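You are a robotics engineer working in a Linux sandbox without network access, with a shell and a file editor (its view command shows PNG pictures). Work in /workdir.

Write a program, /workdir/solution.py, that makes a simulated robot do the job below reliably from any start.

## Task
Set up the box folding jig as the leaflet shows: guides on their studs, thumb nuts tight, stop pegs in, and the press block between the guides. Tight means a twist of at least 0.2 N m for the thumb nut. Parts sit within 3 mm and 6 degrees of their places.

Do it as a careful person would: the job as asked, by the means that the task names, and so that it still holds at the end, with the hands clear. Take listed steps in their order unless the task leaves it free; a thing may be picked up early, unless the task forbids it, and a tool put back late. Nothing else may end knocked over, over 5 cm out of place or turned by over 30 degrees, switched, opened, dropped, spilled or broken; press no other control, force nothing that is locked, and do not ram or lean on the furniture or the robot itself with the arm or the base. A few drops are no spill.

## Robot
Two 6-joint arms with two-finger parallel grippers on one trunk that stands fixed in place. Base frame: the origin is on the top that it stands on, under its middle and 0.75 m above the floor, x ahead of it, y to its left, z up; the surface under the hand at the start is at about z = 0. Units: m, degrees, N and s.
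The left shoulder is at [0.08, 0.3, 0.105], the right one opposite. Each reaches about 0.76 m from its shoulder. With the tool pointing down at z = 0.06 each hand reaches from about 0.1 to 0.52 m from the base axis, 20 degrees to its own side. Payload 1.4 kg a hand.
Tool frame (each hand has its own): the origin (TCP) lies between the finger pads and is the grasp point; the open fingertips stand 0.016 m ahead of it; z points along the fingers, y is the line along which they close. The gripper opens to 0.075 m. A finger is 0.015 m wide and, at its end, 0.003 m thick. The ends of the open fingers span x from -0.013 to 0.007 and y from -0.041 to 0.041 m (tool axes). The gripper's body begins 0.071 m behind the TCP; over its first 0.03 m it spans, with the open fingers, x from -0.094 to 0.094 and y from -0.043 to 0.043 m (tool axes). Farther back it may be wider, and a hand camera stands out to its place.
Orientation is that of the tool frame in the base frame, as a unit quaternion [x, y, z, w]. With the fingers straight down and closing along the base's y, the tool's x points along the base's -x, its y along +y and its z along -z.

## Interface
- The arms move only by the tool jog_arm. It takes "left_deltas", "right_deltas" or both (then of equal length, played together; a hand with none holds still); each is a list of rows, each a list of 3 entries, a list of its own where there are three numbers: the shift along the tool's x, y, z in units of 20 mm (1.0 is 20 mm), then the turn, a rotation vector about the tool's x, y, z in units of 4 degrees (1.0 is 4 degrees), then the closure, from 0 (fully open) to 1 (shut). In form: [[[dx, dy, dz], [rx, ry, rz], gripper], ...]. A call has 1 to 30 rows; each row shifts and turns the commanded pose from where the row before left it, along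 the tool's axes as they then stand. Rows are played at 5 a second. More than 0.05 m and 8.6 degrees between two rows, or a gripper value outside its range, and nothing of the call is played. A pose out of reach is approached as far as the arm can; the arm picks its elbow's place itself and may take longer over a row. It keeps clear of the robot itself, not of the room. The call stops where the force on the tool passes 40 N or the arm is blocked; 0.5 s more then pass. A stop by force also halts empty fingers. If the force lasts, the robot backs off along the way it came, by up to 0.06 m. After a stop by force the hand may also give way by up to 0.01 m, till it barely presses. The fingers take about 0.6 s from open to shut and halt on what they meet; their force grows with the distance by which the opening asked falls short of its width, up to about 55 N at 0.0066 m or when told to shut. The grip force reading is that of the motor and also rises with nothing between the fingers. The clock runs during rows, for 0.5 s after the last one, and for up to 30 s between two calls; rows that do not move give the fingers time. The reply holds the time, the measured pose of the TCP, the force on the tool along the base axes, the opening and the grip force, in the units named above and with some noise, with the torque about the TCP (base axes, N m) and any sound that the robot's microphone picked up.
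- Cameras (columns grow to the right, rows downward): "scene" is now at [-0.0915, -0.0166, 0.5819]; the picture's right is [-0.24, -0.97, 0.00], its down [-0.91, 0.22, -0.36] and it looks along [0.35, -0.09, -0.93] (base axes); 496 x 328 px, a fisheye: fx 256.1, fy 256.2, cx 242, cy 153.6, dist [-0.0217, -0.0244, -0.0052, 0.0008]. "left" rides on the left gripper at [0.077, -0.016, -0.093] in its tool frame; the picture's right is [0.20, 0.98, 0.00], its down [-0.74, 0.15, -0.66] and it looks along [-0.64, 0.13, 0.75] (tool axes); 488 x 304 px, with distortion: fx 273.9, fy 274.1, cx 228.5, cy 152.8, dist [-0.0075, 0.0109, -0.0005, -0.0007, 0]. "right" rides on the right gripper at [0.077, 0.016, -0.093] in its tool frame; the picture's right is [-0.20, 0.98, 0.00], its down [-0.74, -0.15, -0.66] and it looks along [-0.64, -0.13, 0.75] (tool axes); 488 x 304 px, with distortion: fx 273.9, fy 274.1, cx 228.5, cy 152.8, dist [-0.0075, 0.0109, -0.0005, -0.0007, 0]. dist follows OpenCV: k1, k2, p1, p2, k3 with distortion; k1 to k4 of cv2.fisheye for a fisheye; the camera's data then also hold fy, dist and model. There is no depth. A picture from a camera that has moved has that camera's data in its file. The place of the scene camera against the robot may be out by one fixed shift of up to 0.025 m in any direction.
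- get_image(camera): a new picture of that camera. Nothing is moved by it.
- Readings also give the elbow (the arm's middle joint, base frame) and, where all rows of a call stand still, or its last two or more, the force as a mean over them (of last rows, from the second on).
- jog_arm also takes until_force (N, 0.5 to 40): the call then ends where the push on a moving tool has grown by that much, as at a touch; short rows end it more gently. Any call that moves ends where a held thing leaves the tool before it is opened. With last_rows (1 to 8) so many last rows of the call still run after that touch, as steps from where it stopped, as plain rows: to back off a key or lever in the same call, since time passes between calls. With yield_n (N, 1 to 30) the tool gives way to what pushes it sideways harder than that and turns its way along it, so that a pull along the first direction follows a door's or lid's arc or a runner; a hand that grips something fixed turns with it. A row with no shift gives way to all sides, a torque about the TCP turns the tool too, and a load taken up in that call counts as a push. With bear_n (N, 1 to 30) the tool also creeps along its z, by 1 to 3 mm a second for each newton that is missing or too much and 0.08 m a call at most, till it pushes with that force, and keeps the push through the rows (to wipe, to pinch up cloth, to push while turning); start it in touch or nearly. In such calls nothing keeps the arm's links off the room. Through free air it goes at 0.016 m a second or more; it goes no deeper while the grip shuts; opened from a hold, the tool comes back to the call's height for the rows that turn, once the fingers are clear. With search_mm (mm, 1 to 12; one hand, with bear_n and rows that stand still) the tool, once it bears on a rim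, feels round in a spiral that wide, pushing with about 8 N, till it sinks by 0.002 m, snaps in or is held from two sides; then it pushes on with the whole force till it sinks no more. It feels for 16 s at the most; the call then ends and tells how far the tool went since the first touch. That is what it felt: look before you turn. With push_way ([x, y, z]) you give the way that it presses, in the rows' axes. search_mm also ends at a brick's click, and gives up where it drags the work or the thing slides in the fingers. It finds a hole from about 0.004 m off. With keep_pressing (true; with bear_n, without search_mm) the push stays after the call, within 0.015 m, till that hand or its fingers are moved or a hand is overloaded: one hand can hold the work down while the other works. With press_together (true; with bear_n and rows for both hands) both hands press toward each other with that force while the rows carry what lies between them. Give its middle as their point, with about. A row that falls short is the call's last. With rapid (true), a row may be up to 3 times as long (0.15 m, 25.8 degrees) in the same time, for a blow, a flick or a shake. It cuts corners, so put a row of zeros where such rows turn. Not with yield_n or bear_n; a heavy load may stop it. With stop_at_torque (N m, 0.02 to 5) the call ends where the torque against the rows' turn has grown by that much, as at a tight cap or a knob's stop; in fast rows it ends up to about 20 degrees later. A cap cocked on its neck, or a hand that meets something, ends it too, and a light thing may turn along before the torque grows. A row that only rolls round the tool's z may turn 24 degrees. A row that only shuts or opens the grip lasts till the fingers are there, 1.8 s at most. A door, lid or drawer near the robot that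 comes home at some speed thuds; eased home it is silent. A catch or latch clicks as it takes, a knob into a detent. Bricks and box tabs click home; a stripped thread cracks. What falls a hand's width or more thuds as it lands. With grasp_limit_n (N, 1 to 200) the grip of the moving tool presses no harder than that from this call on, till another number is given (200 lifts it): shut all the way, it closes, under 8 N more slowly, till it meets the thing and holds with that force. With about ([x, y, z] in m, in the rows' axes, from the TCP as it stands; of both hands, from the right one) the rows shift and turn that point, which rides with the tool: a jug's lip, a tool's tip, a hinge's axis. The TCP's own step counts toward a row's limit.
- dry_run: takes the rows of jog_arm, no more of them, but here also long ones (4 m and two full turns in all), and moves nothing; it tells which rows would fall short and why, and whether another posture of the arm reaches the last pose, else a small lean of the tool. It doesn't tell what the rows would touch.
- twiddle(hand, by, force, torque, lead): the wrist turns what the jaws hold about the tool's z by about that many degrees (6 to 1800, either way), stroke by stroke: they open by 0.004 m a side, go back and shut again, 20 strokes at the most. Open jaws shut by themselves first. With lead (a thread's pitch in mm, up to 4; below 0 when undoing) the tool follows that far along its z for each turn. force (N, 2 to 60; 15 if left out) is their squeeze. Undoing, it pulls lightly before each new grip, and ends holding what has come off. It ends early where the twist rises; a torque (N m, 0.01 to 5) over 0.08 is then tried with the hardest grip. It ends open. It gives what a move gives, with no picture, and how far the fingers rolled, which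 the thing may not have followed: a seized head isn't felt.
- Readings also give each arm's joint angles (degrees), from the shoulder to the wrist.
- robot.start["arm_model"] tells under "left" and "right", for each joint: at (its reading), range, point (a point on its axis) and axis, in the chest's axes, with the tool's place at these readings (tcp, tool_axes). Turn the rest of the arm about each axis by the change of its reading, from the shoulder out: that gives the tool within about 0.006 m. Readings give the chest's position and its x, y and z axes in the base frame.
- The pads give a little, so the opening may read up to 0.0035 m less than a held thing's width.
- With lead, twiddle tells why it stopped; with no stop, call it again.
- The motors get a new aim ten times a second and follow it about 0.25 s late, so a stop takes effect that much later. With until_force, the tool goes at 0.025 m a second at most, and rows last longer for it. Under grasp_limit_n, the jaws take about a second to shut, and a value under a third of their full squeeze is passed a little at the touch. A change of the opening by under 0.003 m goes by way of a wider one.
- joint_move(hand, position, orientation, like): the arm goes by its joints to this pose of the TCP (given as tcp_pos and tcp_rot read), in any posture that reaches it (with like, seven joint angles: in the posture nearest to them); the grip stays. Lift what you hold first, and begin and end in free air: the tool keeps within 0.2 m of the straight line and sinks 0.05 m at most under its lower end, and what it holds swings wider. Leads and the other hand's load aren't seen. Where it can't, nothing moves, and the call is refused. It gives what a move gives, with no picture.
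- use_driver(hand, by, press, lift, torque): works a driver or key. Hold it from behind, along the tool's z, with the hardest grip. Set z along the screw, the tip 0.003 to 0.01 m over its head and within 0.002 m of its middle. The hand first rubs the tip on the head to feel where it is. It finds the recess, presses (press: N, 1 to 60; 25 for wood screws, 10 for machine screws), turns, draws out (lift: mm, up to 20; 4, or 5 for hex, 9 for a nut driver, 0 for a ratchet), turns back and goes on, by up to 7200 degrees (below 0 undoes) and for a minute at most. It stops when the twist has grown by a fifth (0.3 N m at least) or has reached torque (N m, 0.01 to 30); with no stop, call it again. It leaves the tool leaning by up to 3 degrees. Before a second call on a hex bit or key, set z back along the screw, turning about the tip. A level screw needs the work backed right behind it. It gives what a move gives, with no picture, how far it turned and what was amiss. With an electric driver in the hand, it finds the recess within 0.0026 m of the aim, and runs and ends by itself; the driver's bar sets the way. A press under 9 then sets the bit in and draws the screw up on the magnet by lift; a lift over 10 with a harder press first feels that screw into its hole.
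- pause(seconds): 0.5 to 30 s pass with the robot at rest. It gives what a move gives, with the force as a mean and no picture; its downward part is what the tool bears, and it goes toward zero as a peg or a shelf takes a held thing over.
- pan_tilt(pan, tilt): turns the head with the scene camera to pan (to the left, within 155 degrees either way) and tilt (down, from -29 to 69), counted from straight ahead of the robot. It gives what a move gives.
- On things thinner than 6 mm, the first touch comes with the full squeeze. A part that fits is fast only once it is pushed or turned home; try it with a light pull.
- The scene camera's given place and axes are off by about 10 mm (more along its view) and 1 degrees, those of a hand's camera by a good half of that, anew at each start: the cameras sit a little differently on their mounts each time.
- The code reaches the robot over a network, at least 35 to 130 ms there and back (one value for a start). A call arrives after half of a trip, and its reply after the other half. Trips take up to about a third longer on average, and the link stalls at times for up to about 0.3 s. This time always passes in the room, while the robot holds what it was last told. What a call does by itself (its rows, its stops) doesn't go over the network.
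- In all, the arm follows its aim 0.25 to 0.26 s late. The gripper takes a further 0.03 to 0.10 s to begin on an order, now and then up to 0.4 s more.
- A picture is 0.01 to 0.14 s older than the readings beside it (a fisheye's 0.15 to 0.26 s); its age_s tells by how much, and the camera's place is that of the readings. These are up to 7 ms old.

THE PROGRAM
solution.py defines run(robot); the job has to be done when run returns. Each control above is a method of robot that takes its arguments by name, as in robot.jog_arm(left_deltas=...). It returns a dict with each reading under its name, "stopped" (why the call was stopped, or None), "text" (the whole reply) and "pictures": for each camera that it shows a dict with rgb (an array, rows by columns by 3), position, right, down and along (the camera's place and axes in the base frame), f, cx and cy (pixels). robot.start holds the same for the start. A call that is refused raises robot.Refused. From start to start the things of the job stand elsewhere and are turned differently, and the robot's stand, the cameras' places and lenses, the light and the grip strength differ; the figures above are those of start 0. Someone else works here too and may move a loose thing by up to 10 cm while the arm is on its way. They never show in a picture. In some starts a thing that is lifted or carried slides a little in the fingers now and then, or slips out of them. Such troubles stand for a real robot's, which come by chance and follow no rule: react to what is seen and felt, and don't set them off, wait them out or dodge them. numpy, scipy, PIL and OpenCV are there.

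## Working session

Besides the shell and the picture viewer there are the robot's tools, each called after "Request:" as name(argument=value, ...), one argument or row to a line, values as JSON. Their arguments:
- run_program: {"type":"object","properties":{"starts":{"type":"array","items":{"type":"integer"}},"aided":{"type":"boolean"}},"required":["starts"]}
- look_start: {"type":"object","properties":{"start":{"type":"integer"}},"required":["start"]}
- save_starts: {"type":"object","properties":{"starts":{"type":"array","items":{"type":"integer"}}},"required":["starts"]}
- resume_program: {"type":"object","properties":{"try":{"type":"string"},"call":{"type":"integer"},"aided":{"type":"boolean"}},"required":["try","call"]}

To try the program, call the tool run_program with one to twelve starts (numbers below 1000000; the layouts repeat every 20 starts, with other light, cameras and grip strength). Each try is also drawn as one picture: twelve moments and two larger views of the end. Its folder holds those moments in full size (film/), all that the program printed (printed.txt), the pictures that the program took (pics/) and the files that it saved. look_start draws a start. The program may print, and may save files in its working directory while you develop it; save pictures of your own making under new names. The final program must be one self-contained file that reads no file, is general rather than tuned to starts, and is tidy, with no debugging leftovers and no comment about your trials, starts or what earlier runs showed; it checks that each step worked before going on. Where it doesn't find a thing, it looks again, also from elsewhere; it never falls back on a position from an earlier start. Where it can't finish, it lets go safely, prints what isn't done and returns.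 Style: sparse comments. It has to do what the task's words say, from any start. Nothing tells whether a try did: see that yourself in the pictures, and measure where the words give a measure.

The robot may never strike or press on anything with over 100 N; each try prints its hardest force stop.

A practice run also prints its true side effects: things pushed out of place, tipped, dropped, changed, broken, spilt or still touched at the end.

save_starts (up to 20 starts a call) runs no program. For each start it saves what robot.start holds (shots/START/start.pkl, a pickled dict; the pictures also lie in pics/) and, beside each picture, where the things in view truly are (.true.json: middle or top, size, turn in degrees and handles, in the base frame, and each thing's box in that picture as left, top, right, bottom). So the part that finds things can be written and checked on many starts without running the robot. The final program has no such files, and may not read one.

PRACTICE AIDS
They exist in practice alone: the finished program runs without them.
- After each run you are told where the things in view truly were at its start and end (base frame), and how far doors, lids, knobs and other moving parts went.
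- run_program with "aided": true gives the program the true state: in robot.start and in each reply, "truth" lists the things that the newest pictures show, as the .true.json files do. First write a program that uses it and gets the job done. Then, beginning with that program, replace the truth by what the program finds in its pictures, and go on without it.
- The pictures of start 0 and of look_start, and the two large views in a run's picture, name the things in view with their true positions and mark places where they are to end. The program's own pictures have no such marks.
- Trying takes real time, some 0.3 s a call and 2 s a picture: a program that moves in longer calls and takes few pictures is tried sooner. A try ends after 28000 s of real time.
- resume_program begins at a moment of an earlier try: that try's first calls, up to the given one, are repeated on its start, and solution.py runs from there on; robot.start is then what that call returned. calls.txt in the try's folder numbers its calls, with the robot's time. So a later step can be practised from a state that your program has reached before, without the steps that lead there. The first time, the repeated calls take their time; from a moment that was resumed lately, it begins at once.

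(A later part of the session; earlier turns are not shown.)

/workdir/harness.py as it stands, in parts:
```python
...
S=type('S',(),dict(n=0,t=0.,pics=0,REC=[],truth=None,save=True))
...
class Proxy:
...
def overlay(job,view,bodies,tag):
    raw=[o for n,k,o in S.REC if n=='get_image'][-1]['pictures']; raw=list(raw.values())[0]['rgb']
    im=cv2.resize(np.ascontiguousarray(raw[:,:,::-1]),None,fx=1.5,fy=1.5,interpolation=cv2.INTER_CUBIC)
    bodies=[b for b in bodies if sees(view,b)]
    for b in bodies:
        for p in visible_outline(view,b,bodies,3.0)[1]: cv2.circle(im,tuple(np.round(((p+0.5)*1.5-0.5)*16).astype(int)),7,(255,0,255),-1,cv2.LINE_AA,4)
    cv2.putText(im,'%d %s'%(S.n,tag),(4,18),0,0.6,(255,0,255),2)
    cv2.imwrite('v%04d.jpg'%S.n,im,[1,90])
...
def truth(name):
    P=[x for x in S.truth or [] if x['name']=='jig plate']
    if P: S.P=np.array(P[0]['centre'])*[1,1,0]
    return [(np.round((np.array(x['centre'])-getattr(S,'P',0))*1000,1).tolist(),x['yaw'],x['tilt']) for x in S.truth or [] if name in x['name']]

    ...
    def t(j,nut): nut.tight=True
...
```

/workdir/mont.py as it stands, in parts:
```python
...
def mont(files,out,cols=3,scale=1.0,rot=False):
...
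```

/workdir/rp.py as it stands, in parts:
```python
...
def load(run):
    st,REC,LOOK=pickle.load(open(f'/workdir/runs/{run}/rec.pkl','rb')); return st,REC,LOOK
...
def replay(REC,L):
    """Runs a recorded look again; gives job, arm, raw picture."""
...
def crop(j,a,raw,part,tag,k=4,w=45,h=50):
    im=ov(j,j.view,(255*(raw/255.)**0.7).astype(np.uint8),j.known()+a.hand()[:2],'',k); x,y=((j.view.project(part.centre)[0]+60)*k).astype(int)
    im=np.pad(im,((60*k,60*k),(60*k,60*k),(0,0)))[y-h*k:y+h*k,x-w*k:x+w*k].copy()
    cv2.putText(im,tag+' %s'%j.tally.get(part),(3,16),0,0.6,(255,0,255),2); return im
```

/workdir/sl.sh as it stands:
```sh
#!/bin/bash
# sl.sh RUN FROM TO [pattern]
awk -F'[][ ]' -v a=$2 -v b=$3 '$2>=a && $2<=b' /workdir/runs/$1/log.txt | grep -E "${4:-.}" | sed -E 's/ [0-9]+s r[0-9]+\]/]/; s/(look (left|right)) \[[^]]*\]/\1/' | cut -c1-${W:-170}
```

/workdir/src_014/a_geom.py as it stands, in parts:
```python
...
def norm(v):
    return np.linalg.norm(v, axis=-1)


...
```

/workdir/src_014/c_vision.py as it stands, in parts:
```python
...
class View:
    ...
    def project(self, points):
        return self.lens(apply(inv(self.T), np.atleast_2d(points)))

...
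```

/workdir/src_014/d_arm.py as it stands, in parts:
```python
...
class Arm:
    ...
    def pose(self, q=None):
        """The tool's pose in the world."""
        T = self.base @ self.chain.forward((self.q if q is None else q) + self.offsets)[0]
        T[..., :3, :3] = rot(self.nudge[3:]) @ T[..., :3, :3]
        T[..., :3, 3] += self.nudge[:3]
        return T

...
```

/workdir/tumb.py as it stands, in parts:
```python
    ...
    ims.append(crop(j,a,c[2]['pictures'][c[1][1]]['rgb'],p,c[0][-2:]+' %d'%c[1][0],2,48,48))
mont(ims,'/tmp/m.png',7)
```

Request:
run_program(
  starts=[5,16,11,18,19,6,12,1,9,17,3,10],
  aided=true,
)

```text
start 5: the program ran to its end; ended at 860 s after 438 calls; force stops 0; side effects: none; picture: runs/014_start5/film.png
truly, at the start (base frame, m): blue guide middle [0.38, 0.318, 0.03], turned 6.0 degrees; blue guide middle [0.383, 0.413, 0.03], turned -96.0 degrees; yellow guide middle [0.258, 0.314, 0.03], turned -93.0 degrees; stop peg middle [0.246, -0.102, 0.016], turned 95.0 degrees; stop peg middle [0.2, -0.188, 0.032], turned 90.0 degrees; wooden press block middle [0.385, -0.155, 0.041], turned -90.0 degrees; thumb nut middle [0.286, -0.072, 0.016], turned -105.0 degrees; thumb nut middle [0.267, -0.134, 0.016], turned 90.0 degrees; thumb nut middle [0.267, -0.186, 0.016], turned 90.0 degrees; thumb nut middle [0.267, -0.238, 0.016], turned 90.0 degrees; jig plate middle [0.315, 0.105, 0.025], turned -90.0 degrees; white parts board middle [0.315, 0.105, 0.01], turned -90.0 degrees; jig leaflet middle [0.572, 0.105, 0.133], turned -90.0 degrees
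truly, at the end (base frame, m): blue guide middle [0.218, 0.106, 0.042], turned -90.0 degrees; blue guide middle [0.411, 0.105, 0.042], turned 90.0 degrees; yellow guide middle [0.314, 0.0, 0.042], turned 1.0 degrees; yellow guide middle [0.315, 0.21, 0.042], turned 180.0 degrees; stop peg middle [0.219, 0.21, 0.032], turned -179.0 degrees; wooden press block middle [0.317, 0.106, 0.053], turned -90.0 degrees; thumb nut middle [0.429, 0.105, 0.036], turned -70.0 degrees; thumb nut middle [0.315, 0.229, 0.036], turned 132.0 degrees; thumb nut middle [0.2, 0.105, 0.036], turned 78.0 degrees; thumb nut middle [0.315, -0.018, 0.036], turned 47.0 degrees; jig plate middle [0.315, 0.105, 0.025], turned -90.0 degrees; white parts board middle [0.315, 0.105, 0.01], turned -90.0 degrees; jig leaflet middle [0.572, 0.105, 0.133], turned -90.0 degrees
The jig is set up.

start 16: the program ran to its end; ended at 968 s after 494 calls; force stops 0; side effects: none; picture: runs/014_start16/film.png
truly, at the start (base frame, m): blue guide middle [0.433, 0.266, 0.03], turned -86.0 degrees; blue guide middle [0.433, 0.363, 0.03], turned -96.0 degrees; yellow guide middle [0.33, 0.254, 0.03], turned 131.0 degrees; yellow guide middle [0.308, 0.367, 0.03], turned -83.0 degrees; stop peg middle [0.248, -0.121, 0.016], turned 1.0 degrees; stop peg middle [0.25, -0.238, 0.032], turned 90.0 degrees; wooden press block middle [0.435, -0.205, 0.041], turned -90.0 degrees; thumb nut middle [0.317, -0.132, 0.016], turned 90.0 degrees; thumb nut middle [0.317, -0.184, 0.016], turned 90.0 degrees; thumb nut middle [0.317, -0.236, 0.016], turned 90.0 degrees; thumb nut middle [0.317, -0.288, 0.016], turned 90.0 degrees; jig plate middle [0.365, 0.055, 0.025], turned -90.0 degrees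; white parts board middle [0.365, 0.055, 0.01], turned -90.0 degrees; jig leaflet middle [0.622, 0.055, 0.133], turned -90.0 degrees
truly, at the end (base frame, m): blue guide middle [0.269, 0.055, 0.042], turned -90.0 degrees; blue guide middle [0.461, 0.055, 0.042], turned 90.0 degrees; yellow guide middle [0.364, 0.16, 0.042], turned 179.0 degrees; yellow guide middle [0.365, -0.05, 0.042], turned 1.0 degrees; stop peg middle [0.462, -0.049, 0.032], turned -16.0 degrees; stop peg middle [0.269, 0.16, 0.032], turned 177.0 degrees; wooden press block middle [0.366, 0.054, 0.053], turned -89.0 degrees; thumb nut middle [0.48, 0.055, 0.036], turned -53.0 degrees; thumb nut middle [0.365, 0.178, 0.036], turned 126.0 degrees; thumb nut middle [0.365, -0.069, 0.036], turned 30.0 degrees; thumb nut middle [0.251, 0.055, 0.036], turned -151.0 degrees; jig plate middle [0.365, 0.055, 0.025], turned -90.0 degrees; white parts board middle [0.365, 0.055, 0.01], turned -90.0 degrees
The jig is set up.

start 11: the program ran to its end; ended at 789 s after 406 calls; force stops 0; side effects: none; picture: runs/014_start11/film.png
truly, at the start (base frame, m): blue guide middle [0.383, 0.316, 0.03], turned -86.0 degrees; blue guide middle [0.383, 0.413, 0.03], turned -96.0 degrees; yellow guide middle [0.275, 0.319, 0.03], turned 54.0 degrees; yellow guide middle [0.258, 0.417, 0.03], turned -83.0 degrees; stop peg middle [0.2, -0.122, 0.032], turned 90.0 degrees; stop peg middle [0.2, -0.188, 0.032], turned 90.0 degrees; wooden press block middle [0.385, -0.155, 0.041], turned -90.0 degrees; thumb nut middle [0.267, -0.082, 0.016], turned 90.0 degrees; thumb nut middle [0.267, -0.134, 0.016], turned 90.0 degrees; thumb nut middle [0.267, -0.186, 0.016], turned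 90.0 degrees; thumb nut middle [0.267, -0.238, 0.016], turned 90.0 degrees; jig plate middle [0.315, 0.105, 0.025], turned -90.0 degrees; white parts board middle [0.315, 0.105, 0.01], turned -90.0 degrees; jig leaflet middle [0.572, 0.105, 0.133], turned -90.0 degrees
truly, at the end (base frame, m): blue guide middle [0.218, 0.106, 0.042], turned -90.0 degrees; blue guide middle [0.411, 0.106, 0.042], turned 90.0 degrees; yellow guide middle [0.314, 0.0, 0.042], turned 1.0 degrees; yellow guide middle [0.314, 0.211, 0.042], turned 180.0 degrees; stop peg middle [0.219, 0.21, 0.032], turned 85.0 degrees; stop peg middle [0.411, 0.0, 0.032], turned 39.0 degrees; wooden press block middle [0.315, 0.104, 0.053], turned -89.0 degrees; thumb nut middle [0.429, 0.105, 0.036], turned 133.0 degrees; thumb nut middle [0.315, 0.229, 0.036], turned 37.0 degrees; thumb nut middle [0.2, 0.105, 0.036], turned -173.0 degrees; thumb nut middle [0.315, -0.018, 0.036], turned 45.0 degrees; jig plate middle [0.315, 0.105, 0.025], turned -90.0 degrees; white parts board middle [0.315, 0.105, 0.01], turned -90.0 degrees; jig leaflet middle [0.572, 0.105, 0.133], turned -90.0 degrees
The jig is set up.

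start 18: the program ran to its end; ended at 824 s after 422 calls; force stops 0; side effects: none; picture: runs/014_start18/film.png
truly, at the start (base frame, m): blue guide middle [0.383, 0.216, 0.03], turned -86.0 degrees; blue guide middle [0.383, 0.313, 0.03], turned -96.0 degrees; yellow guide middle [0.288, 0.205, 0.03], turned 57.0 degrees; yellow guide middle [0.258, 0.317, 0.03], turned -83.0 degrees; stop peg middle [0.2, -0.222, 0.032], turned 90.0 degrees; stop peg middle [0.2, -0.288, 0.032], turned 90.0 degrees; wooden press block middle [0.385, -0.255, 0.041], turned -90.0 degrees; thumb nut middle [0.267, -0.182, 0.016], turned 90.0 degrees; thumb nut middle [0.267, -0.234, 0.016], turned 90.0 degrees; thumb nut middle [0.267, -0.286, 0.016], turned 90.0 degrees; thumb nut middle [0.267, -0.338, 0.016], turned 90.0 degrees; jig plate middle [0.315, 0.005, 0.025], turned -90.0 degrees; white parts board middle [0.315, 0.005, 0.01], turned -90.0 degrees; jig leaflet middle [0.572, 0.005, 0.133], turned -90.0 degrees
truly, at the end (base frame, m): blue guide middle [0.219, 0.006, 0.042], turned -90.0 degrees; blue guide middle [0.411, 0.005, 0.042], turned 93.0 degrees; yellow guide middle [0.315, -0.1, 0.042], turned 0.0 degrees; yellow guide middle [0.315, 0.11, 0.042], turned 180.0 degrees; stop peg middle [0.219, 0.11, 0.032], turned -164.0 degrees; stop peg middle [0.411, -0.1, 0.032], turned 120.0 degrees; wooden press block middle [0.315, 0.004, 0.053], turned -90.0 degrees; thumb nut middle [0.315, 0.129, 0.036], turned 16.0 degrees; thumb nut middle [0.429, 0.005, 0.036], turned -22.0 degrees; thumb nut middle [0.315, -0.118, 0.036], turned 55.0 degrees; thumb nut middle [0.2, 0.005, 0.036], turned 167.0 degrees; jig plate middle [0.315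, 0.005, 0.025], turned -90.0 degrees; white parts board middle [0.315, 0.005, 0.01], turned -90.0 degrees
The jig is set up.

start 19: the program ran to its end; ended at 848 s after 426 calls; force stops 0; side effects: none; picture: runs/014_start19/film.png
truly, at the start (base frame, m): blue guide middle [0.448, 0.268, 0.03], turned 172.0 degrees; blue guide middle [0.433, 0.363, 0.03], turned -96.0 degrees; yellow guide middle [0.332, 0.278, 0.03], turned -153.0 degrees; yellow guide middle [0.308, 0.367, 0.03], turned -83.0 degrees; stop peg middle [0.25, -0.172, 0.032], turned 90.0 degrees; stop peg middle [0.25, -0.238, 0.032], turned 90.0 degrees; wooden press block middle [0.435, -0.205, 0.041], turned -90.0 degrees; thumb nut middle [0.317, -0.132, 0.016], turned 90.0 degrees; thumb nut middle [0.317, -0.184, 0.016], turned 90.0 degrees; thumb nut middle [0.317, -0.236, 0.016], turned 90.0 degrees; thumb nut middle [0.317, -0.288, 0.016], turned 90.0 degrees; jig plate middle [0.365, 0.055, 0.025], turned -90.0 degrees; white parts board middle [0.365, 0.055, 0.01], turned -90.0 degrees; jig leaflet middle [0.622, 0.055, 0.133], turned -90.0 degrees
truly, at the end (base frame, m): blue guide middle [0.461, 0.055, 0.042], turned 90.0 degrees; blue guide middle [0.268, 0.055, 0.042], turned -89.0 degrees; yellow guide middle [0.365, 0.161, 0.042], turned 179.0 degrees; yellow guide middle [0.365, -0.05, 0.042], turned 1.0 degrees; stop peg middle [0.461, -0.05, 0.032], turned -23.0 degrees; stop peg middle [0.269, 0.161, 0.032], turned -107.0 degrees; wooden press block middle [0.365, 0.054, 0.053], turned -90.0 degrees; thumb nut middle [0.479, 0.055, 0.036], turned -54.0 degrees; thumb nut middle [0.365, 0.179, 0.036], turned 109.0 degrees; thumb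 nut middle [0.25, 0.055, 0.036], turned -161.0 degrees; thumb nut middle [0.365, -0.068, 0.036], turned 51.0 degrees; jig plate middle [0.365, 0.055, 0.025], turned -90.0 degrees; white parts board middle [0.365, 0.055, 0.01], turned -90.0 degrees
The jig is set up.

start 6: the program ran to its end; ended at 873 s after 440 calls; force stops 0; side effects: none; picture: runs/014_start6/film.png
truly, at the start (base frame, m): blue guide middle [0.433, 0.266, 0.03], turned -86.0 degrees; blue guide middle [0.433, 0.363, 0.03], turned -96.0 degrees; yellow guide middle [0.343, 0.257, 0.03], turned 42.0 degrees; yellow guide middle [0.308, 0.367, 0.03], turned -83.0 degrees; stop peg middle [0.25, -0.172, 0.032], turned 90.0 degrees; stop peg middle [0.25, -0.238, 0.032], turned 90.0 degrees; wooden press block middle [0.435, -0.205, 0.041], turned -90.0 degrees; thumb nut middle [0.317, -0.132, 0.016], turned 90.0 degrees; thumb nut middle [0.317, -0.184, 0.016], turned 90.0 degrees; thumb nut middle [0.317, -0.236, 0.016], turned 90.0 degrees; thumb nut middle [0.317, -0.288, 0.016], turned 90.0 degrees; jig plate middle [0.365, 0.055, 0.025], turned -90.0 degrees; white parts board middle [0.365, 0.055, 0.01], turned -90.0 degrees; jig leaflet middle [0.622, 0.055, 0.133], turned -90.0 degrees
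truly, at the end (base frame, m): blue guide middle [0.268, 0.055, 0.042], turned -90.0 degrees; blue guide middle [0.461, 0.055, 0.042], turned 90.0 degrees; yellow guide middle [0.365, -0.05, 0.042], turned 1.0 degrees; yellow guide middle [0.365, 0.16, 0.042], turned 180.0 degrees; stop peg middle [0.269, 0.16, 0.032], turned 44.0 degrees; wooden press block middle [0.367, 0.055, 0.053], turned -89.0 degrees; thumb nut middle [0.479, 0.055, 0.036], turned -52.0 degrees; thumb nut middle [0.365, 0.179, 0.036], turned 103.0 degrees; thumb nut middle [0.365, -0.068, 0.036], turned 37.0 degrees; thumb nut middle [0.25, 0.055, 0.036], turned 155.0 degrees; jig plate middle [0.365, 0.055, 0.025], turned -90.0 degrees; white parts board middle [0.365, 0.055, 0.01], turned -90.0 degrees
The jig is set up.

start 12: the program ran to its end; ended at 953 s after 501 calls; force stops 0; side effects: none; picture: runs/014_start12/film.png
truly, at the start (base frame, m): blue guide middle [0.433, 0.216, 0.03], turned -86.0 degrees; blue guide middle [0.433, 0.313, 0.03], turned -96.0 degrees; yellow guide middle [0.324, 0.23, 0.03], turned -112.0 degrees; yellow guide middle [0.308, 0.317, 0.03], turned -83.0 degrees; stop peg middle [0.25, -0.222, 0.032], turned 90.0 degrees; stop peg middle [0.25, -0.288, 0.032], turned 90.0 degrees; wooden press block middle [0.435, -0.255, 0.041], turned -90.0 degrees; thumb nut middle [0.317, -0.182, 0.016], turned 90.0 degrees; thumb nut middle [0.317, -0.234, 0.016], turned 90.0 degrees; thumb nut middle [0.317, -0.286, 0.016], turned 90.0 degrees; thumb nut middle [0.317, -0.338, 0.016], turned 90.0 degrees; jig plate middle [0.365, 0.005, 0.025], turned -90.0 degrees; white parts board middle [0.365, 0.005, 0.01], turned -90.0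 degrees; jig leaflet middle [0.622, 0.005, 0.133], turned -90.0 degrees
truly, at the end (base frame, m): blue guide middle [0.268, 0.005, 0.042], turned -90.0 degrees; blue guide middle [0.461, 0.005, 0.042], turned 93.0 degrees; yellow guide middle [0.364, 0.111, 0.042], turned 180.0 degrees; yellow guide middle [0.365, -0.1, 0.042], turned 1.0 degrees; stop peg middle [0.269, 0.11, 0.032], turned 148.0 degrees; stop peg middle [0.461, -0.1, 0.032], turned 147.0 degrees; wooden press block middle [0.365, 0.005, 0.053], turned -90.0 degrees; thumb nut middle [0.479, 0.005, 0.036], turned 107.0 degrees; thumb nut middle [0.365, 0.129, 0.036], turned 109.0 degrees; thumb nut middle [0.25, 0.005, 0.036], turned -149.0 degrees; thumb nut middle [0.365, -0.118, 0.036], turned 26.0 degrees; jig plate middle [0.365, 0.005, 0.025], turned -90.0 degrees; white parts board middle [0.365, 0.005, 0.01], turned -90.0 degrees
The jig is set up.

start 1: the program ran to its end; ended at 880 s after 452 calls; force stops 0; side effects: none; picture: runs/014_start1/film.png
truly, at the start (base frame, m): blue guide middle [0.444, 0.263, 0.03], turned 32.0 degrees; blue guide middle [0.433, 0.363, 0.03], turned -96.0 degrees; yellow guide middle [0.346, 0.254, 0.03], turned 144.0 degrees; yellow guide middle [0.308, 0.367, 0.03], turned -83.0 degrees; stop peg middle [0.25, -0.172, 0.032], turned 90.0 degrees; stop peg middle [0.25, -0.238, 0.032], turned 90.0 degrees; wooden press block middle [0.435, -0.205, 0.041], turned -90.0 degrees; thumb nut middle [0.329, -0.133, 0.016], turned -136.0 degrees; thumb nut middle [0.317, -0.184, 0.016], turned 90.0 degrees; thumb nut middle [0.317, -0.236, 0.016], turned 90.0 degrees; thumb nut middle [0.317, -0.288, 0.016], turned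 90.0 degrees; jig plate middle [0.365, 0.055, 0.025], turned -90.0 degrees; white parts board middle [0.365, 0.055, 0.01], turned -90.0 degrees; jig leaflet middle [0.622, 0.055, 0.133], turned -90.0 degrees
truly, at the end (base frame, m): blue guide middle [0.268, 0.056, 0.042], turned -90.0 degrees; blue guide middle [0.461, 0.055, 0.042], turned 93.0 degrees; yellow guide middle [0.364, 0.161, 0.042], turned 180.0 degrees; yellow guide middle [0.365, -0.05, 0.042], turned 1.0 degrees; stop peg middle [0.268, 0.16, 0.032], turned -115.0 degrees; wooden press block middle [0.365, 0.055, 0.053], turned -90.0 degrees; thumb nut middle [0.479, 0.055, 0.036], turned 83.0 degrees; thumb nut middle [0.365, 0.179, 0.036], turned 120.0 degrees; thumb nut middle [0.25, 0.055, 0.036], turned -159.0 degrees; thumb nut middle [0.365, -0.068, 0.036], turned 21.0 degrees; jig plate middle [0.365, 0.055, 0.025], turned -90.0 degrees; white parts board middle [0.365, 0.055, 0.01], turned -90.0 degrees
The jig is set up.

start 9: the program ran to its end; ended at 639 s after 388 calls; force stops 0; side effects: none; picture: runs/014_start9/film.png
truly, at the start (base frame, m): blue guide middle [0.46, 0.275, 0.03], turned 93.0 degrees; blue guide middle [0.433, 0.363, 0.03], turned -96.0 degrees; yellow guide middle [0.308, 0.264, 0.03], turned -93.0 degrees; yellow guide middle [0.308, 0.367, 0.03], turned -83.0 degrees; stop peg middle [0.25, -0.172, 0.032], turned 90.0 degrees; stop peg middle [0.25, -0.238, 0.032], turned 90.0 degrees; wooden press block middle [0.435, -0.205, 0.041], turned -90.0 degrees; thumb nut middle [0.317, -0.132, 0.016], turned 90.0 degrees; thumb nut middle [0.317, -0.184, 0.016], turned 90.0 degrees; thumb nut middle [0.317, -0.236, 0.016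], turned 90.0 degrees; thumb nut middle [0.317, -0.288, 0.016], turned 90.0 degrees; jig plate middle [0.365, 0.055, 0.025], turned -90.0 degrees; white parts board middle [0.365, 0.055, 0.01], turned -90.0 degrees; jig leaflet middle [0.622, 0.055, 0.133], turned -90.0 degrees
truly, at the end (base frame, m): blue guide middle [0.268, 0.055, 0.042], turned -90.0 degrees; blue guide middle [0.461, 0.055, 0.042], turned 90.0 degrees; yellow guide middle [0.365, -0.051, 0.042], turned 0.0 degrees; yellow guide middle [0.365, 0.16, 0.042], turned 180.0 degrees; stop peg middle [0.269, 0.16, 0.032], turned -127.0 degrees; wooden press block middle [0.365, 0.054, 0.053], turned -89.0 degrees; thumb nut middle [0.479, 0.055, 0.042], turned -22.0 degrees; thumb nut middle [0.365, 0.178, 0.042], turned 149.0 degrees; thumb nut middle [0.25, 0.055, 0.042], turned 81.0 degrees; thumb nut middle [0.365, -0.069, 0.042], turned 61.0 degrees; jig plate middle [0.365, 0.055, 0.025], turned -90.0 degrees; white parts board middle [0.365, 0.055, 0.01], turned -90.0 degrees
The jig is set up.

start 17: the program ran to its end; ended at 624 s after 361 calls; force stops 0; side effects: none; picture: runs/014_start17/film.png
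truly, at the start (base frame, m): blue guide middle [0.388, 0.323, 0.03], turned 152.0 degrees; blue guide middle [0.383, 0.413, 0.03], turned -96.0 degrees; yellow guide middle [0.268, 0.31, 0.03], turned 147.0 degrees; yellow guide middle [0.258, 0.417, 0.03], turned -83.0 degrees; stop peg middle [0.2, -0.122, 0.032], turned 90.0 degrees; stop peg middle [0.2, -0.188, 0.032], turned 90.0 degrees; wooden press block middle [0.385, -0.155, 0.041], turned -90.0 degrees; thumb nut middle [0.267, -0.082, 0.016], turned 90.0 degrees; thumb nut middle [0.267, -0.134, 0.016], turned 90.0 degrees; thumb nut middle [0.267, -0.186, 0.016], turned 90.0 degrees; thumb nut middle [0.267, -0.238, 0.016], turned 90.0 degrees; jig plate middle [0.315, 0.105, 0.025], turned -90.0 degrees; white parts board middle [0.315, 0.105, 0.01], turned -90.0 degrees; jig leaflet middle [0.572, 0.105, 0.133], turned -90.0 degrees
truly, at the end (base frame, m): blue guide middle [0.411, 0.105, 0.042], turned 90.0 degrees; blue guide middle [0.218, 0.106, 0.042], turned -90.0 degrees; yellow guide middle [0.315, 0.211, 0.042], turned 180.0 degrees; yellow guide middle [0.315, -0.001, 0.042], turned 0.0 degrees; stop peg middle [0.219, 0.21, 0.032], turned 177.0 degrees; stop peg middle [0.411, 0.0, 0.032], turned 170.0 degrees; wooden press block middle [0.315, 0.104, 0.053], turned -90.0 degrees; thumb nut middle [0.429, 0.105, 0.042], turned 149.0 degrees; thumb nut middle [0.315, 0.229, 0.042], turned -125.0 degrees; thumb nut middle [0.314, -0.019, 0.036], turned -173.0 degrees; thumb nut middle [0.2, 0.105, 0.042], turned -124.0 degrees; jig plate middle [0.315, 0.105, 0.025], turned -90.0 degrees; white parts board middle [0.315, 0.105, 0.01], turned -90.0 degrees; jig leaflet middle [0.572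, 0.105, 0.133], turned -90.0 degrees
The jig is set up.

start 3: the program ran to its end; ended at 750 s after 428 calls; force stops 0; side effects: none; picture: runs/014_start3/film.png
truly, at the start (base frame, m): blue guide middle [0.388, 0.314, 0.03], turned -6.0 degrees; blue guide middle [0.383, 0.413, 0.03], turned -96.0 degrees; yellow guide middle [0.258, 0.314, 0.03], turned -93.0 degrees; yellow guide middle [0.258, 0.417, 0.03], turned -83.0 degrees; stop peg middle [0.2, -0.122, 0.032], turned 90.0 degrees; stop peg middle [0.2, -0.188, 0.032], turned 90.0 degrees; wooden press block middle [0.385, -0.155, 0.041], turned -90.0 degrees; thumb nut middle [0.247, -0.069, 0.016], turned -145.0 degrees; thumb nut middle [0.267, -0.134, 0.016], turned 90.0 degrees; thumb nut middle [0.267, -0.186, 0.016], turned 90.0 degrees; thumb nut middle [0.267, -0.238, 0.016], turned 90.0 degrees; jig plate middle [0.315, 0.105, 0.025], turned -90.0 degrees; white parts board middle [0.315, 0.105, 0.01], turned -90.0 degrees; jig leaflet middle [0.572, 0.105, 0.133], turned -90.0 degrees
truly, at the end (base frame, m): blue guide middle [0.218, 0.105, 0.042], turned -90.0 degrees; blue guide middle [0.411, 0.105, 0.042], turned 90.0 degrees; yellow guide middle [0.315, -0.001, 0.042], turned 0.0 degrees; yellow guide middle [0.315, 0.211, 0.042], turned 180.0 degrees; stop peg middle [0.219, 0.21, 0.032], turned 169.0 degrees; stop peg middle [0.411, 0.0, 0.032], turned 137.0 degrees; wooden press block middle [0.315, 0.105, 0.053], turned -90.0 degrees; thumb nut middle [0.43, 0.105, 0.042], turned -114.0 degrees; thumb nut middle [0.315, 0.228, 0.042], turned 105.0 degrees; thumb nut middle [0.201, 0.105, 0.042], turned -148.0 degrees; thumb nut middle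 [0.315, -0.019, 0.042], turned 15.0 degrees; jig plate middle [0.315, 0.105, 0.025], turned -90.0 degrees; white parts board middle [0.315, 0.105, 0.01], turned -90.0 degrees; jig leaflet middle [0.572, 0.105, 0.133], turned -90.0 degrees
The jig is set up.

start 10: the program ran to its end; ended at 810 s after 508 calls; force stops 0; side effects: none; picture: runs/014_start10/film.png
truly, at the start (base frame, m): blue guide middle [0.433, 0.266, 0.03], turned -86.0 degrees; blue guide middle [0.433, 0.363, 0.03], turned -96.0 degrees; yellow guide middle [0.308, 0.264, 0.03], turned -93.0 degrees; yellow guide middle [0.308, 0.367, 0.03], turned -83.0 degrees; stop peg middle [0.25, -0.172, 0.032], turned 90.0 degrees; stop peg middle [0.25, -0.238, 0.032], turned 90.0 degrees; wooden press block middle [0.435, -0.205, 0.041], turned -90.0 degrees; thumb nut middle [0.317, -0.132, 0.016], turned 90.0 degrees; thumb nut middle [0.317, -0.184, 0.016], turned 90.0 degrees; thumb nut middle [0.317, -0.236, 0.016], turned 90.0 degrees; thumb nut middle [0.317, -0.288, 0.016], turned 90.0 degrees; jig plate middle [0.365, 0.055, 0.025], turned -90.0 degrees; white parts board middle [0.365, 0.055, 0.01], turned -90.0 degrees; jig leaflet middle [0.622, 0.055, 0.133], turned -90.0 degrees
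truly, at the end (base frame, m): blue guide middle [0.268, 0.055, 0.042], turned -90.0 degrees; blue guide middle [0.461, 0.055, 0.042], turned 89.0 degrees; yellow guide middle [0.365, -0.051, 0.042], turned 0.0 degrees; yellow guide middle [0.365, 0.161, 0.042], turned 180.0 degrees; stop peg middle [0.269, 0.16, 0.032], turned -130.0 degrees; wooden press block middle [0.366, 0.054, 0.053], turned -90.0 degrees; thumb nut middle [0.365, 0.178, 0.042], turned -21.0 degrees; thumb nut middle [0.48, 0.055, 0.042], turned -165.0 degrees; thumb nut middle [0.251, 0.055, 0.042], turned -152.0 degrees; thumb nut middle [0.365, -0.069, 0.042], turned 159.0 degrees; jig plate middle [0.365, 0.055, 0.025], turned -90.0 degrees; white parts board middle [0.365, 0.055, 0.01], turned -90.0 degrees
The jig is set up.
```

```bash
cd /workdir && for r in runs/014_*; do echo "== $r $(tail -1 $r/log.txt)"; grep -E "TROUBLE|shove|FAILED|TEXT" $r/log.txt | sed -E 's/ [0-9]+s r[0-9]+\]/]/' | cut -c1-150 | grep -v "joint_move None\|pan_tilt" | head -24; done
```

```text
== runs/014_start1 [452 880s r2589] END real 2589 cpu 53
== runs/014_start10 [508 810s r2006] END real 2006 cpu 112
[27] TROUBLE forced
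[57] TROUBLE forced
[94] TROUBLE forced
[130] TROUBLE forced
[204] TROUBLE forced
[213] shove left [   3.77 -134.73   47.12] [  35.72 -123.1    47.12]
[239] TROUBLE the thumb nut does not sit in the fingers as it should
[324] TROUBLE the thumb nut did not go into its place
[351] TROUBLE forced
[383] TROUBLE forced
[415] TROUBLE forced
[481] TROUBLE forced
== runs/014_start11 [406 789s r2234] END real 2233 cpu 57
== runs/014_start12 [501 953s r2707] END real 2707 cpu 56
[305] TROUBLE the thumb nut does not sit in the fingers as it should
== runs/014_start16 [494 967s r2666] END real 2666 cpu 79
[261] TROUBLE the thumb nut does not sit in the fingers as it should
== runs/014_start17 [361 624s r1409] END real 1409 cpu 98
[60] TROUBLE forced
[109] TROUBLE forced
[144] TEXT jog_arm None ['heard: thud']
[146] TROUBLE forced
[185] TROUBLE forced
[286] TROUBLE forced
[302] TROUBLE the press block was not lifted
[315] TEXT jog_arm stopped in row 9 (right hand): the held thing left the tool; the commanded pose is now the measured one ['stopped in row 9 (right h
[315] TROUBLE stopped in row 9 (right hand): the held thing left the tool; the commanded pose is now the measured one
== runs/014_start18 [422 824s r2393] END real 2393 cpu 52
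== runs/014_start19 [426 848s r2346] END real 2346 cpu 53
[239] TROUBLE the thumb nut does not sit in the fingers as it should
== runs/014_start3 [428 749s r1752] END real 1752 cpu 139
[64] TROUBLE forced
[97] TROUBLE forced
[150] TROUBLE forced
[207] TROUBLE forced
[318] TROUBLE forced
[359] TROUBLE forced
== runs/014_start5 [438 860s r2336] END real 2336 cpu 70
[231] TROUBLE the thumb nut does not sit in the fingers as it should
== runs/014_start6 [440 873s r2438] END real 2438 cpu 58
[371] TROUBLE the stop peg does not sit in the fingers as it should
== runs/014_start9 [388 638s r1527] END real 1527 cpu 84
[45] TROUBLE forced
[91] TROUBLE forced
[95] shove left [57.   40.46 44.58] [30.96 18.61 44.58]
[192] TROUBLE the thumb nut does not sit in the fingers as it should
[211] TROUBLE the thumb nut does not sit in the fingers as it should
[225] TEXT jog_arm stopped in row 1 (left hand): the held thing left the tool; the commanded pose is now the measured one ['stopped in row 1 (left han
[225] TROUBLE stopped in row 1 (left hand): the held thing left the tool; the commanded pose is now the measured one
[255] TROUBLE forced
[318] TROUBLE forced
```

```bash
cd /workdir && ./sl.sh 014_start17 100 300 "plan|TROUBLE|put|DROPPED|SNAP|survey"
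```

```text
[109] DROPPED thumb nut 14 18 ([42.0, -118.0, 28.0], 122.0, 0)
[109] TROUBLE forced
[115] survey [('press ', [70.0, -261.0]), ('thumb ', [41.0, -119.0]), ('thumb ', [-48.0, -240.0]), ('thumb ', [-50.0, -293.0]), ('thumb ', [-50.0, -345.0]), ('stop p', [-
[115] plan far thumb nut 0.6018 left far thumb nut [114.5   0.   34. ] 0
[118] plan far thumb nut 0.3623 left far thumb nut [114.5   0.   34. ] 0
[136] put far thumb nut True [-0.04 -0.46  0.28 -0.37 -0.08  1.24]
[136] SNAP far thumb nut
[136] plan left thumb nut 0.481 left left thumb nut [  0.  123.5  34. ] 0.07438
[146] DROPPED thumb nut 8 21 ([-17.0, -197.0, 16.0], 86.0, 0)
[146] TROUBLE forced
[152] survey [('press ', [71.0, -261.0]), ('thumb ', [-18.0, -198.0]), ('thumb ', [-48.0, -292.0]), ('thumb ', [-50.0, -345.0]), ('stop p', [-115.0, -294.0]), ('stop p', 
[152] plan left thumb nut 0.6514 left left thumb nut [  0.  123.5  34. ] 0.07438
[155] plan left thumb nut 0.407 left left thumb nut [  0.  123.5  34. ] 0.07438
[168] put left thumb nut True [ 0.21 -0.19  0.26 -0.76 -0.65  0.45]
[168] SNAP left thumb nut
[168] plan near thumb nut 0.6496 right near thumb nut [-114.5    0.    34. ] 0.07438
[176] plan near thumb nut 0.4323 right near thumb nut [-114.5    0.    34. ] 0.07438
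[185] DROPPED thumb nut 6 23 ([-3.0, -249.0, 16.0], 144.0, 180)
[185] TROUBLE forced
[189] plan near thumb nut 0.4322 right near thumb nut [-114.5    0.    34. ] 0.07438
[203] put near thumb nut True [ 0.85 -0.2   1.84  0.9  -0.53 -0.96]
[203] SNAP near thumb nut
[203] plan right thumb nut 17.13 left spot [-85.  -85.   36.5] 0.6694
[217] plan right thumb nut 17.62 left spot [-45.  290.   24.5] 0.6694
[220] plan right thumb nut 4.386 left right thumb nut [   0.  -123.5   34. ] 0.6694
[235] put right thumb nut True [-1.64  3.61 -1.24  3.47  5.31  0.52]
[237] put right thumb nut True [-2.17  1.41 -8.65  1.55  0.48  0.55]
[237] SNAP right thumb nut
[237] plan near left stop peg 0.1079 left near left stop peg [-96. 105.  20.] 0.07438
[254] put near left stop peg True [ 0.19  0.39 -1.16  0.35  0.14 -0.75]
[254] SNAP near left stop peg
[254] plan far right stop peg 0.5218 right far right stop peg [  96. -105.   20.] 0.07438
[258] plan far right stop peg 0.3166 right far right stop peg [  96. -105.   20.] 0.07438
[274] put far right stop peg True [ 0.   -0.1   0.44  0.01  0.28  0.38]
[274] SNAP far right stop peg
[274] plan press block 1.756 right press block [ 0.  0. 20.] 1.19
[286] DROPPED press block 19 29 ([79.0, -178.0, 62.0], -87.0, 20)
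[286] TROUBLE forced
[290] plan press block 0.5623 left press block [ 0.  0. 20.] 0.2975
[294] plan press block 0.777 left press block [ 0.  0. 20.] 0.07438
```

```bash
cd /workdir && W=210 ./sl.sh 014_start17 186 237; ls runs/014_start17/v02[0-3]*.jpg; cat mont.py
```

```text
[189]   look right mat 39/41 board 54/180 plate 6/6 block 136/151 nut 49/55
[189] plan near thumb nut 0.4322 right near thumb nut [-114.5    0.    34. ] 0.07438
[192]   look right board 39/39 block 59/102 nut 35/38 nut 74/83
[194]   look right board 35/37 block 68/86 nut 20/21 nut 84/95 peg 23/24
[194] at part [-0.6   0.38 -0.92 -0.19 -0.34  2.95] True
[195] width 0.0243 rose 0.024
[197]   look right mat 45/46 board 39/39 plate 8/11 blue 92/94 nut 76/78
[199]   look right mat 60/60 board 36/36 plate 9/11 blue 62/62 nut 69/80?
[200]   look right mat 60/61 board 36/36 plate 9/11 blue 62/62 nut 72/81
[200] hover [ 0.33  0.88 11.7   0.29 -0.78 -0.35] miss [-0.23 -0.21] grip [ 0.38 -0.03 -0.38  0.25  0.32  0.18]
[200] MISS [-0.23 -0.21]
[201] sunk thumb nut [-0.41 -0.94  0.53 -1.19 -0.57 -0.2 ] [-1.6 -4.6  1.7]
[203]   look right mat 60/60 board 38/38 plate 9/11 blue 93/96 nut 72/80
[203] put near thumb nut True [ 0.85 -0.2   1.84  0.9  -0.53 -0.96]
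[203] SNAP near thumb nut
[203] plan right thumb nut 17.13 left spot [-85.  -85.   36.5] 0.6694
[207]   look left board 55/55 yellow 0/7? block 121/131 nut 73/84
[210]   look left board 41/41 block 129/145 nut 89/98 peg 5/6?
[210] at part [ 4.35  0.35 -3.59  0.01 -0.39  0.08] True
[213]   look left board 39/39 block 132/145 nut 86/93
[213] at part [ 1.91  0.27 -5.94 -0.16  0.69 -0.52] True
[216]   look left board 39/39 block 127/145 nut 85/93
[216] at part [ 1.02  0.4  -6.71 -0.19  1.19 -0.12] True
[217] plan right thumb nut 17.62 left spot [-45.  290.   24.5] 0.6694
[220]   look left board 87/92 plate 7/7 yellow 23/36 block 114/162 nut 68/78
[220] plan right thumb nut 4.386 left right thumb nut [   0.  -123.5   34. ] 0.6694
[223]   look left board 56/56 yellow 4/14? block 124/137 nut 46/61
[226]   look left board 40/40 block 132/147 nut 55/72
[226] at part [-1.41 -1.11 -1.63 -0.64  0.64  0.24] True
[227] width 0.0246 rose 0.01668
[229]   look left mat 43/51 board 26/31 blue 21/27 yellow 99/105 block 99/104 nut 53/68
[232]   look left mat 43/48 board 20/20 yellow 97/114 block 75/92 nut 53/66
[232] hover [-0.21 -0.02  8.59  0.64 -0.7   0.06] miss [ 0.3  -0.22] grip [ 0.52 -0.02 -0.04 -0.16  1.52 -0.04]
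[232] MISS [ 0.3  -0.22]
[233] sunk thumb nut [-0.71  0.92 -7.44  2.44  0.1   0.1 ] [-1.9  3.  -0.9]
[235]   look left mat 42/50 board 15/16 blue 18/22 yellow 109/124 block 73/83 nut 37/64
[235] put right thumb nut True [-1.64  3.61 -1.24  3.47  5.31  0.52]
[237]   look left mat 79/79 board 26/64 blue 38/38 yellow 79/87 block 96/123 nut 47/59
[237] put right thumb nut True [-2.17  1.41 -8.65  1.55  0.48  0.55]
[237] SNAP right thumb nut
[237] plan near left stop peg 0.1079 left near left stop peg [-96. 105.  20.] 0.07438
runs/014_start17/v0200.jpg
runs/014_start17/v0203.jpg
runs/014_start17/v0207.jpg
runs/014_start17/v0210.jpg
runs/014_start17/v0213.jpg
runs/014_start17/v0216.jpg
runs/014_start17/v0220.jpg
runs/014_start17/v0223.jpg
runs/014_start17/v0226.jpg
runs/014_start17/v0229.jpg
runs/014_start17/v0232.jpg
runs/014_start17/v0235.jpg
runs/014_start17/v0237.jpg
import sys,cv2,numpy as np
def mont(files,out,cols=3,scale=1.0,rot=False):
    ims=[]
    for f in files:
        im=cv2.imread(f) if isinstance(f,str) else f
        if rot: im=im[::-1,::-1]
        im=cv2.resize(im,None,fx=scale,fy=scale,interpolation=cv2.INTER_CUBIC)
        if isinstance(f,str): cv2.putText(im,f.split('/')[-1][:-4],(3,14),0,0.5,(255,0,255),1)
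        ims.append(im)
    H=max(i.shape[0] for i in ims);W=max(i.shape[1] for i in ims)
    ims=[np.pad(i,((0,H-i.shape[0]),(0,W-i.shape[1]),(0,0))) for i in ims]
    while len(ims)%cols: ims.append(ims[0]*0)
    cv2.imwrite(out,np.vstack([np.hstack(ims[i:i+cols]) for i in range(0,len(ims),cols)]))
if __name__=='__main__':
    mont(sys.argv[5:],sys.argv[1],int(sys.argv[2]),float(sys.argv[3]),int(sys.argv[4]))
```

```bash
cd /workdir && export OMP_NUM_THREADS=1 OPENBLAS_NUM_THREADS=1 && cat > cr.py <<'E'
"""cr.py RUN NAME N...: crops round the part of that name which the fit used, raw beside overlay."""
from rp import *
run,name=sys.argv[1:3]; ns=list(map(int,sys.argv[3:])); st,REC,LOOK=load(run); ims=[]
for L in LOOK:
    if L[0] in ns:
        j,a,raw=replay(REC,L); c=[p for p in j.parts if name in p.name and p.found]
        p=a.held if a.held in c else min(c,key=lambda p:norm(p.centre-a.pose()[:3,3]))
        print(L[0],(p.centre*1000).round(1),'up %.2f'%p.T[2,2],p.seen,p.close,j.tally.get(p),[t for t in (lambda: (setattr(S,'truth',REC[L[0]-1][2].get('truth')),truth(name))[1])() if norm(np.array(t[0])-p.centre*1000)<20])
        im=crop(j,a,raw,p,str(L[0]),3,42,42); k=3; x,y=((j.view.project(p.centre)[0]+60)*k).astype(int)
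        r=cv2.resize(np.ascontiguousarray((255*(raw/255.)**0.7).astype(np.uint8)[:,:,::-1]),None,fx=k,fy=k,interpolation=cv2.INTER_CUBIC)
        ims.append(np.vstack([im,np.pad(r,((60*k,60*k),(60*k,60*k),(0,0)))[y-42*k:y+42*k,x-42*k:x+42*k]]))
    elif L[0]<min(ns): S.truth=REC[L[0]-1][2].get('truth'); truth('x')
mont(ims,'/tmp/m.png',6)
E
python cr.py 014_start17 nut 207 210 216 220 223 226 229 232 235 237
```

```text
207 [  -3.6 -250.1   16.3] up -1.00 True True [np.int64(84), np.int64(73)] [([-3.0, -249.0, 16.0], 144.0, 180)]
210 [  -3.9 -250.4   16.5] up -1.00 True True [np.int64(98), np.int64(89)] [([-3.0, -249.0, 16.0], 144.0, 180)]
216 [  -4.3 -250.5   16.4] up -1.00 True True [np.int64(93), np.int64(85)] [([-3.0, -249.0, 16.0], 144.0, 180)]
220 [  -4.4 -250.    12.2] up 1.00 True True [np.int64(78), np.int64(68)] [([-3.0, -249.0, 16.0], 144.0, 180)]
223 [  -4.7 -250.    11.6] up 1.00 True True [np.int64(61), np.int64(46)] [([-3.0, -249.0, 16.0], 144.0, 180)]
226 [  -3.6 -249.9   10.9] up 1.00 True True [np.int64(72), np.int64(55)] [([-3.0, -249.0, 16.0], 144.0, 180)]
229 [   0.9 -124.9   62. ] up 1.00 True True [np.int64(68), np.int64(53)] [([0.0, -125.0, 67.0], -173.0, 178)]
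232 [  -0.3 -123.6   50.8] up 1.00 True True [np.int64(66), np.int64(53)] [([-1.0, -123.0, 55.0], -172.0, 179)]
235 [  -0.9 -120.4   41. ] up 0.99 True True [np.int64(64), np.int64(37)] [([0.0, -123.0, 36.0], -173.0, 180)]
237 [  -2.1 -122.3   33.6] up 1.00 True True [np.int64(59), np.int64(47)] [([0.0, -123.0, 36.0], -173.0, 180)]
```

View /tmp/m.png

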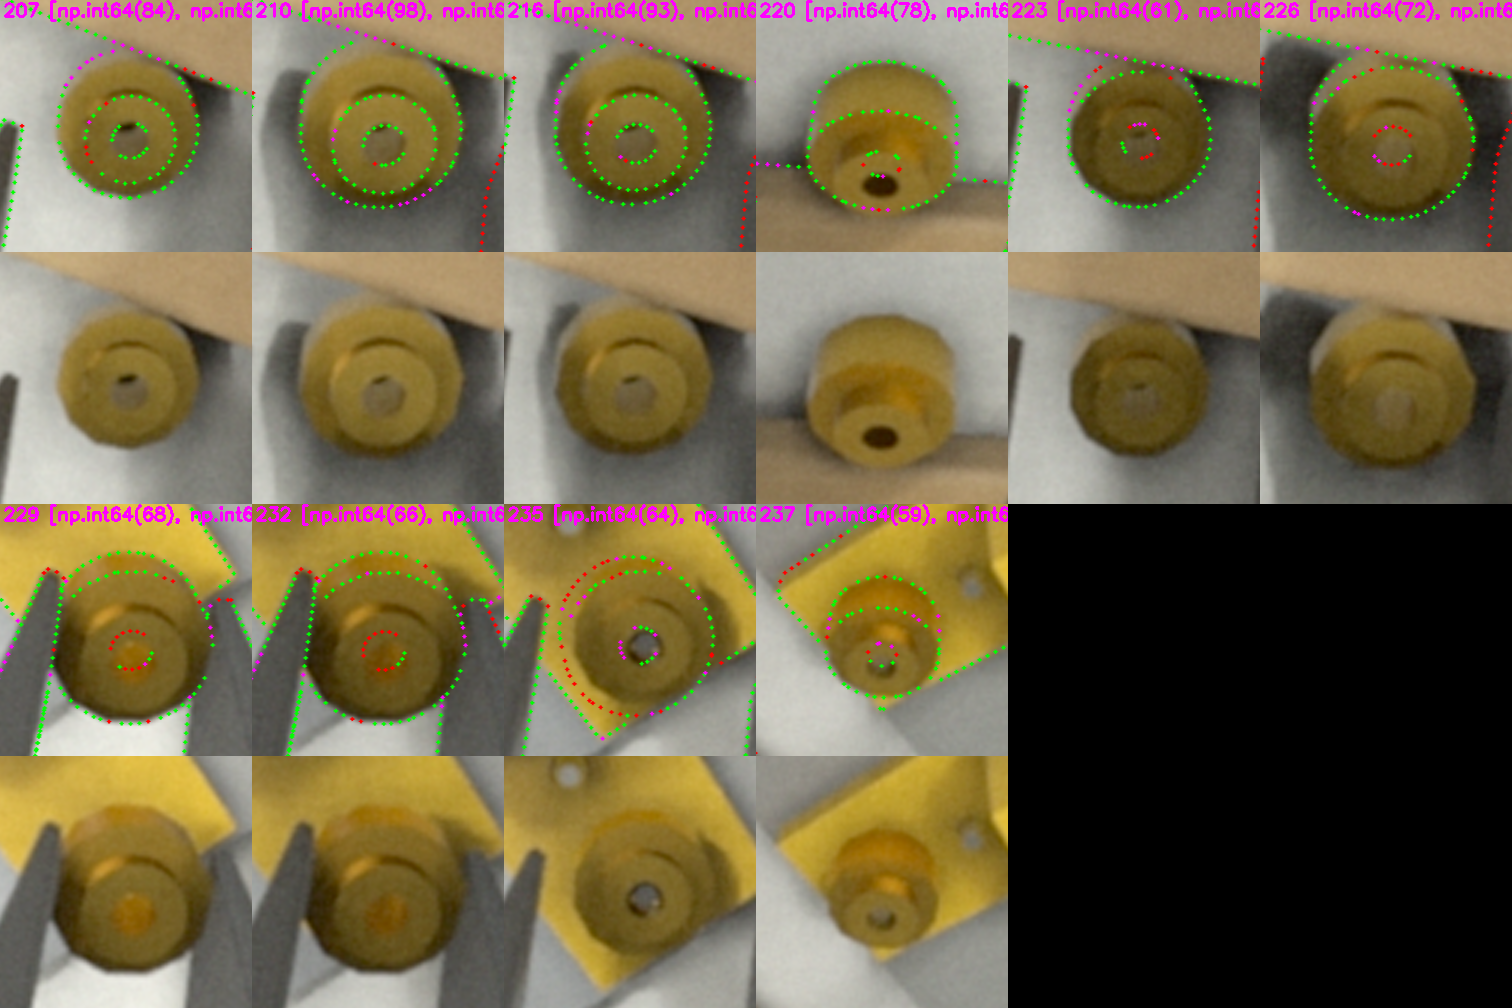

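```bash
cd /workdir && export OMP_NUM_THREADS=1 OPENBLAS_NUM_THREADS=1 && for x in "12 296 306" "16 252 262" "19 230 240" "5 222 232" "6 363 372"; do set -- $x; echo == $1; W=150 ./sl.sh 014_start$1 $2 $3; done
```

```text
== 12
[299]   look right board 46/46 nut 76/88 nut 72/80
[301]   look right board 34/34 nut 85/100 nut 74/85
[301] at part [ 0.52  0.5   0.37 -0.08 -0.1   0.38] True
[302] width 0.0246 rose 0.02456
[304]   look right mat 19/21 board 19/19 plate 7/7 blue 35/35 nut 75/81?
[305]   look right mat 19/21 board 19/19 plate 7/7 blue 35/35 nut 74/81?
[305] TROUBLE the thumb nut does not sit in the fingers as it should
== 16
[254]   look right board 115/120 block 69/88 nut 78/86 nut 75/88 peg 0/10?
[254] at part [-0.47 -0.42 -0.91 -0.31  0.52  0.95] True
[255] width 0.0246 rose 0.02459
[257]   look right mat 61/68 board 50/50 plate 10/10 blue 99/100 yellow 3/6? nut 68/74
[260]   look right mat 70/78 board 41/41 plate 10/10 blue 61/61 yellow 5/6? nut 66/73?
[261]   look right mat 76/79 board 41/41 plate 9/10 blue 61/61 nut 64/71?
[261] TROUBLE the thumb nut does not sit in the fingers as it should
== 19
[232]   look right board 64/64 plate 6/6 yellow 15/24 block 41/51 nut 78/84 nut 72/90
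[235]   look right board 63/63 block 19/33 nut 88/94 nut 83/101
[235] at part [ 0.25  0.41  0.44 -0.6  -0.56  0.76] True
[236] width 0.0242 rose 0.02319
[238]   look right mat 22/23 board 24/24 blue 51/53 yellow 37/41 nut 75/79?
[239]   look right mat 22/23 board 25/25 blue 48/53 yellow 37/41 nut 76/79?
[239] TROUBLE the thumb nut does not sit in the fingers as it should
== 5
[223]   look right board 127/127 holder 7/16 yellow 25/32 block 37/45 nut 75/90 nut 85/91 peg 45/46
[223] at part [-0.78  0.49  2.35 -0.37 -0.15 -2.59] True
[225]   look right mat 8/8 board 124/128 holder 9/16 yellow 31/37 nut 77/88 nut 81/89 peg 43/46
[225] at part [-0.13 -0.43 -1.69 -0.99  0.3  -3.01] True
[226] width 0.0248 rose 0.02478
[228]   look right mat 41/41 board 43/44 plate 10/10 blue 76/78 nut 72/77
[230]   look right mat 67/68 board 42/42 plate 10/10 blue 88/88 nut 67/75?
[231]   look right mat 67/68 board 44/44 plate 10/10 blue 89/89 nut 67/78?
[231] TROUBLE the thumb nut does not sit in the fingers as it should
== 6
[363]   look right mat 12/14 board 59/59 blue 37/38 yellow 62/62 nut 64/66 nut 39/41 peg 22/34
[363] hover [-0.78  0.14  9.44 -0.3   0.57 -0.38] miss [ 0.9  -0.03] grip [ 0.25 -0.15 -0.04  0.24  0.38  0.01]
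[363] trim [ 0.9  -0.03]
[364] trim [-0.7  -1.48]
[365] trim [1.13 0.62]
[366] MISS [-0.64 -1.61]
[367] sunk stop peg [ 0.32  0.82  6.01 -0.51  0.62 -0.36] [-1.8 -3.   0.1]
[370]   look right mat 12/14 board 63/65 blue 37/38 yellow 70/70 nut 60/67 nut 39/41 peg 16/34?
[371]   look right mat 12/14 board 63/65 blue 38/38 yellow 68/70 nut 62/67 nut 38/40 peg 16/35?
[371] TROUBLE the stop peg does not sit in the fingers as it should
```

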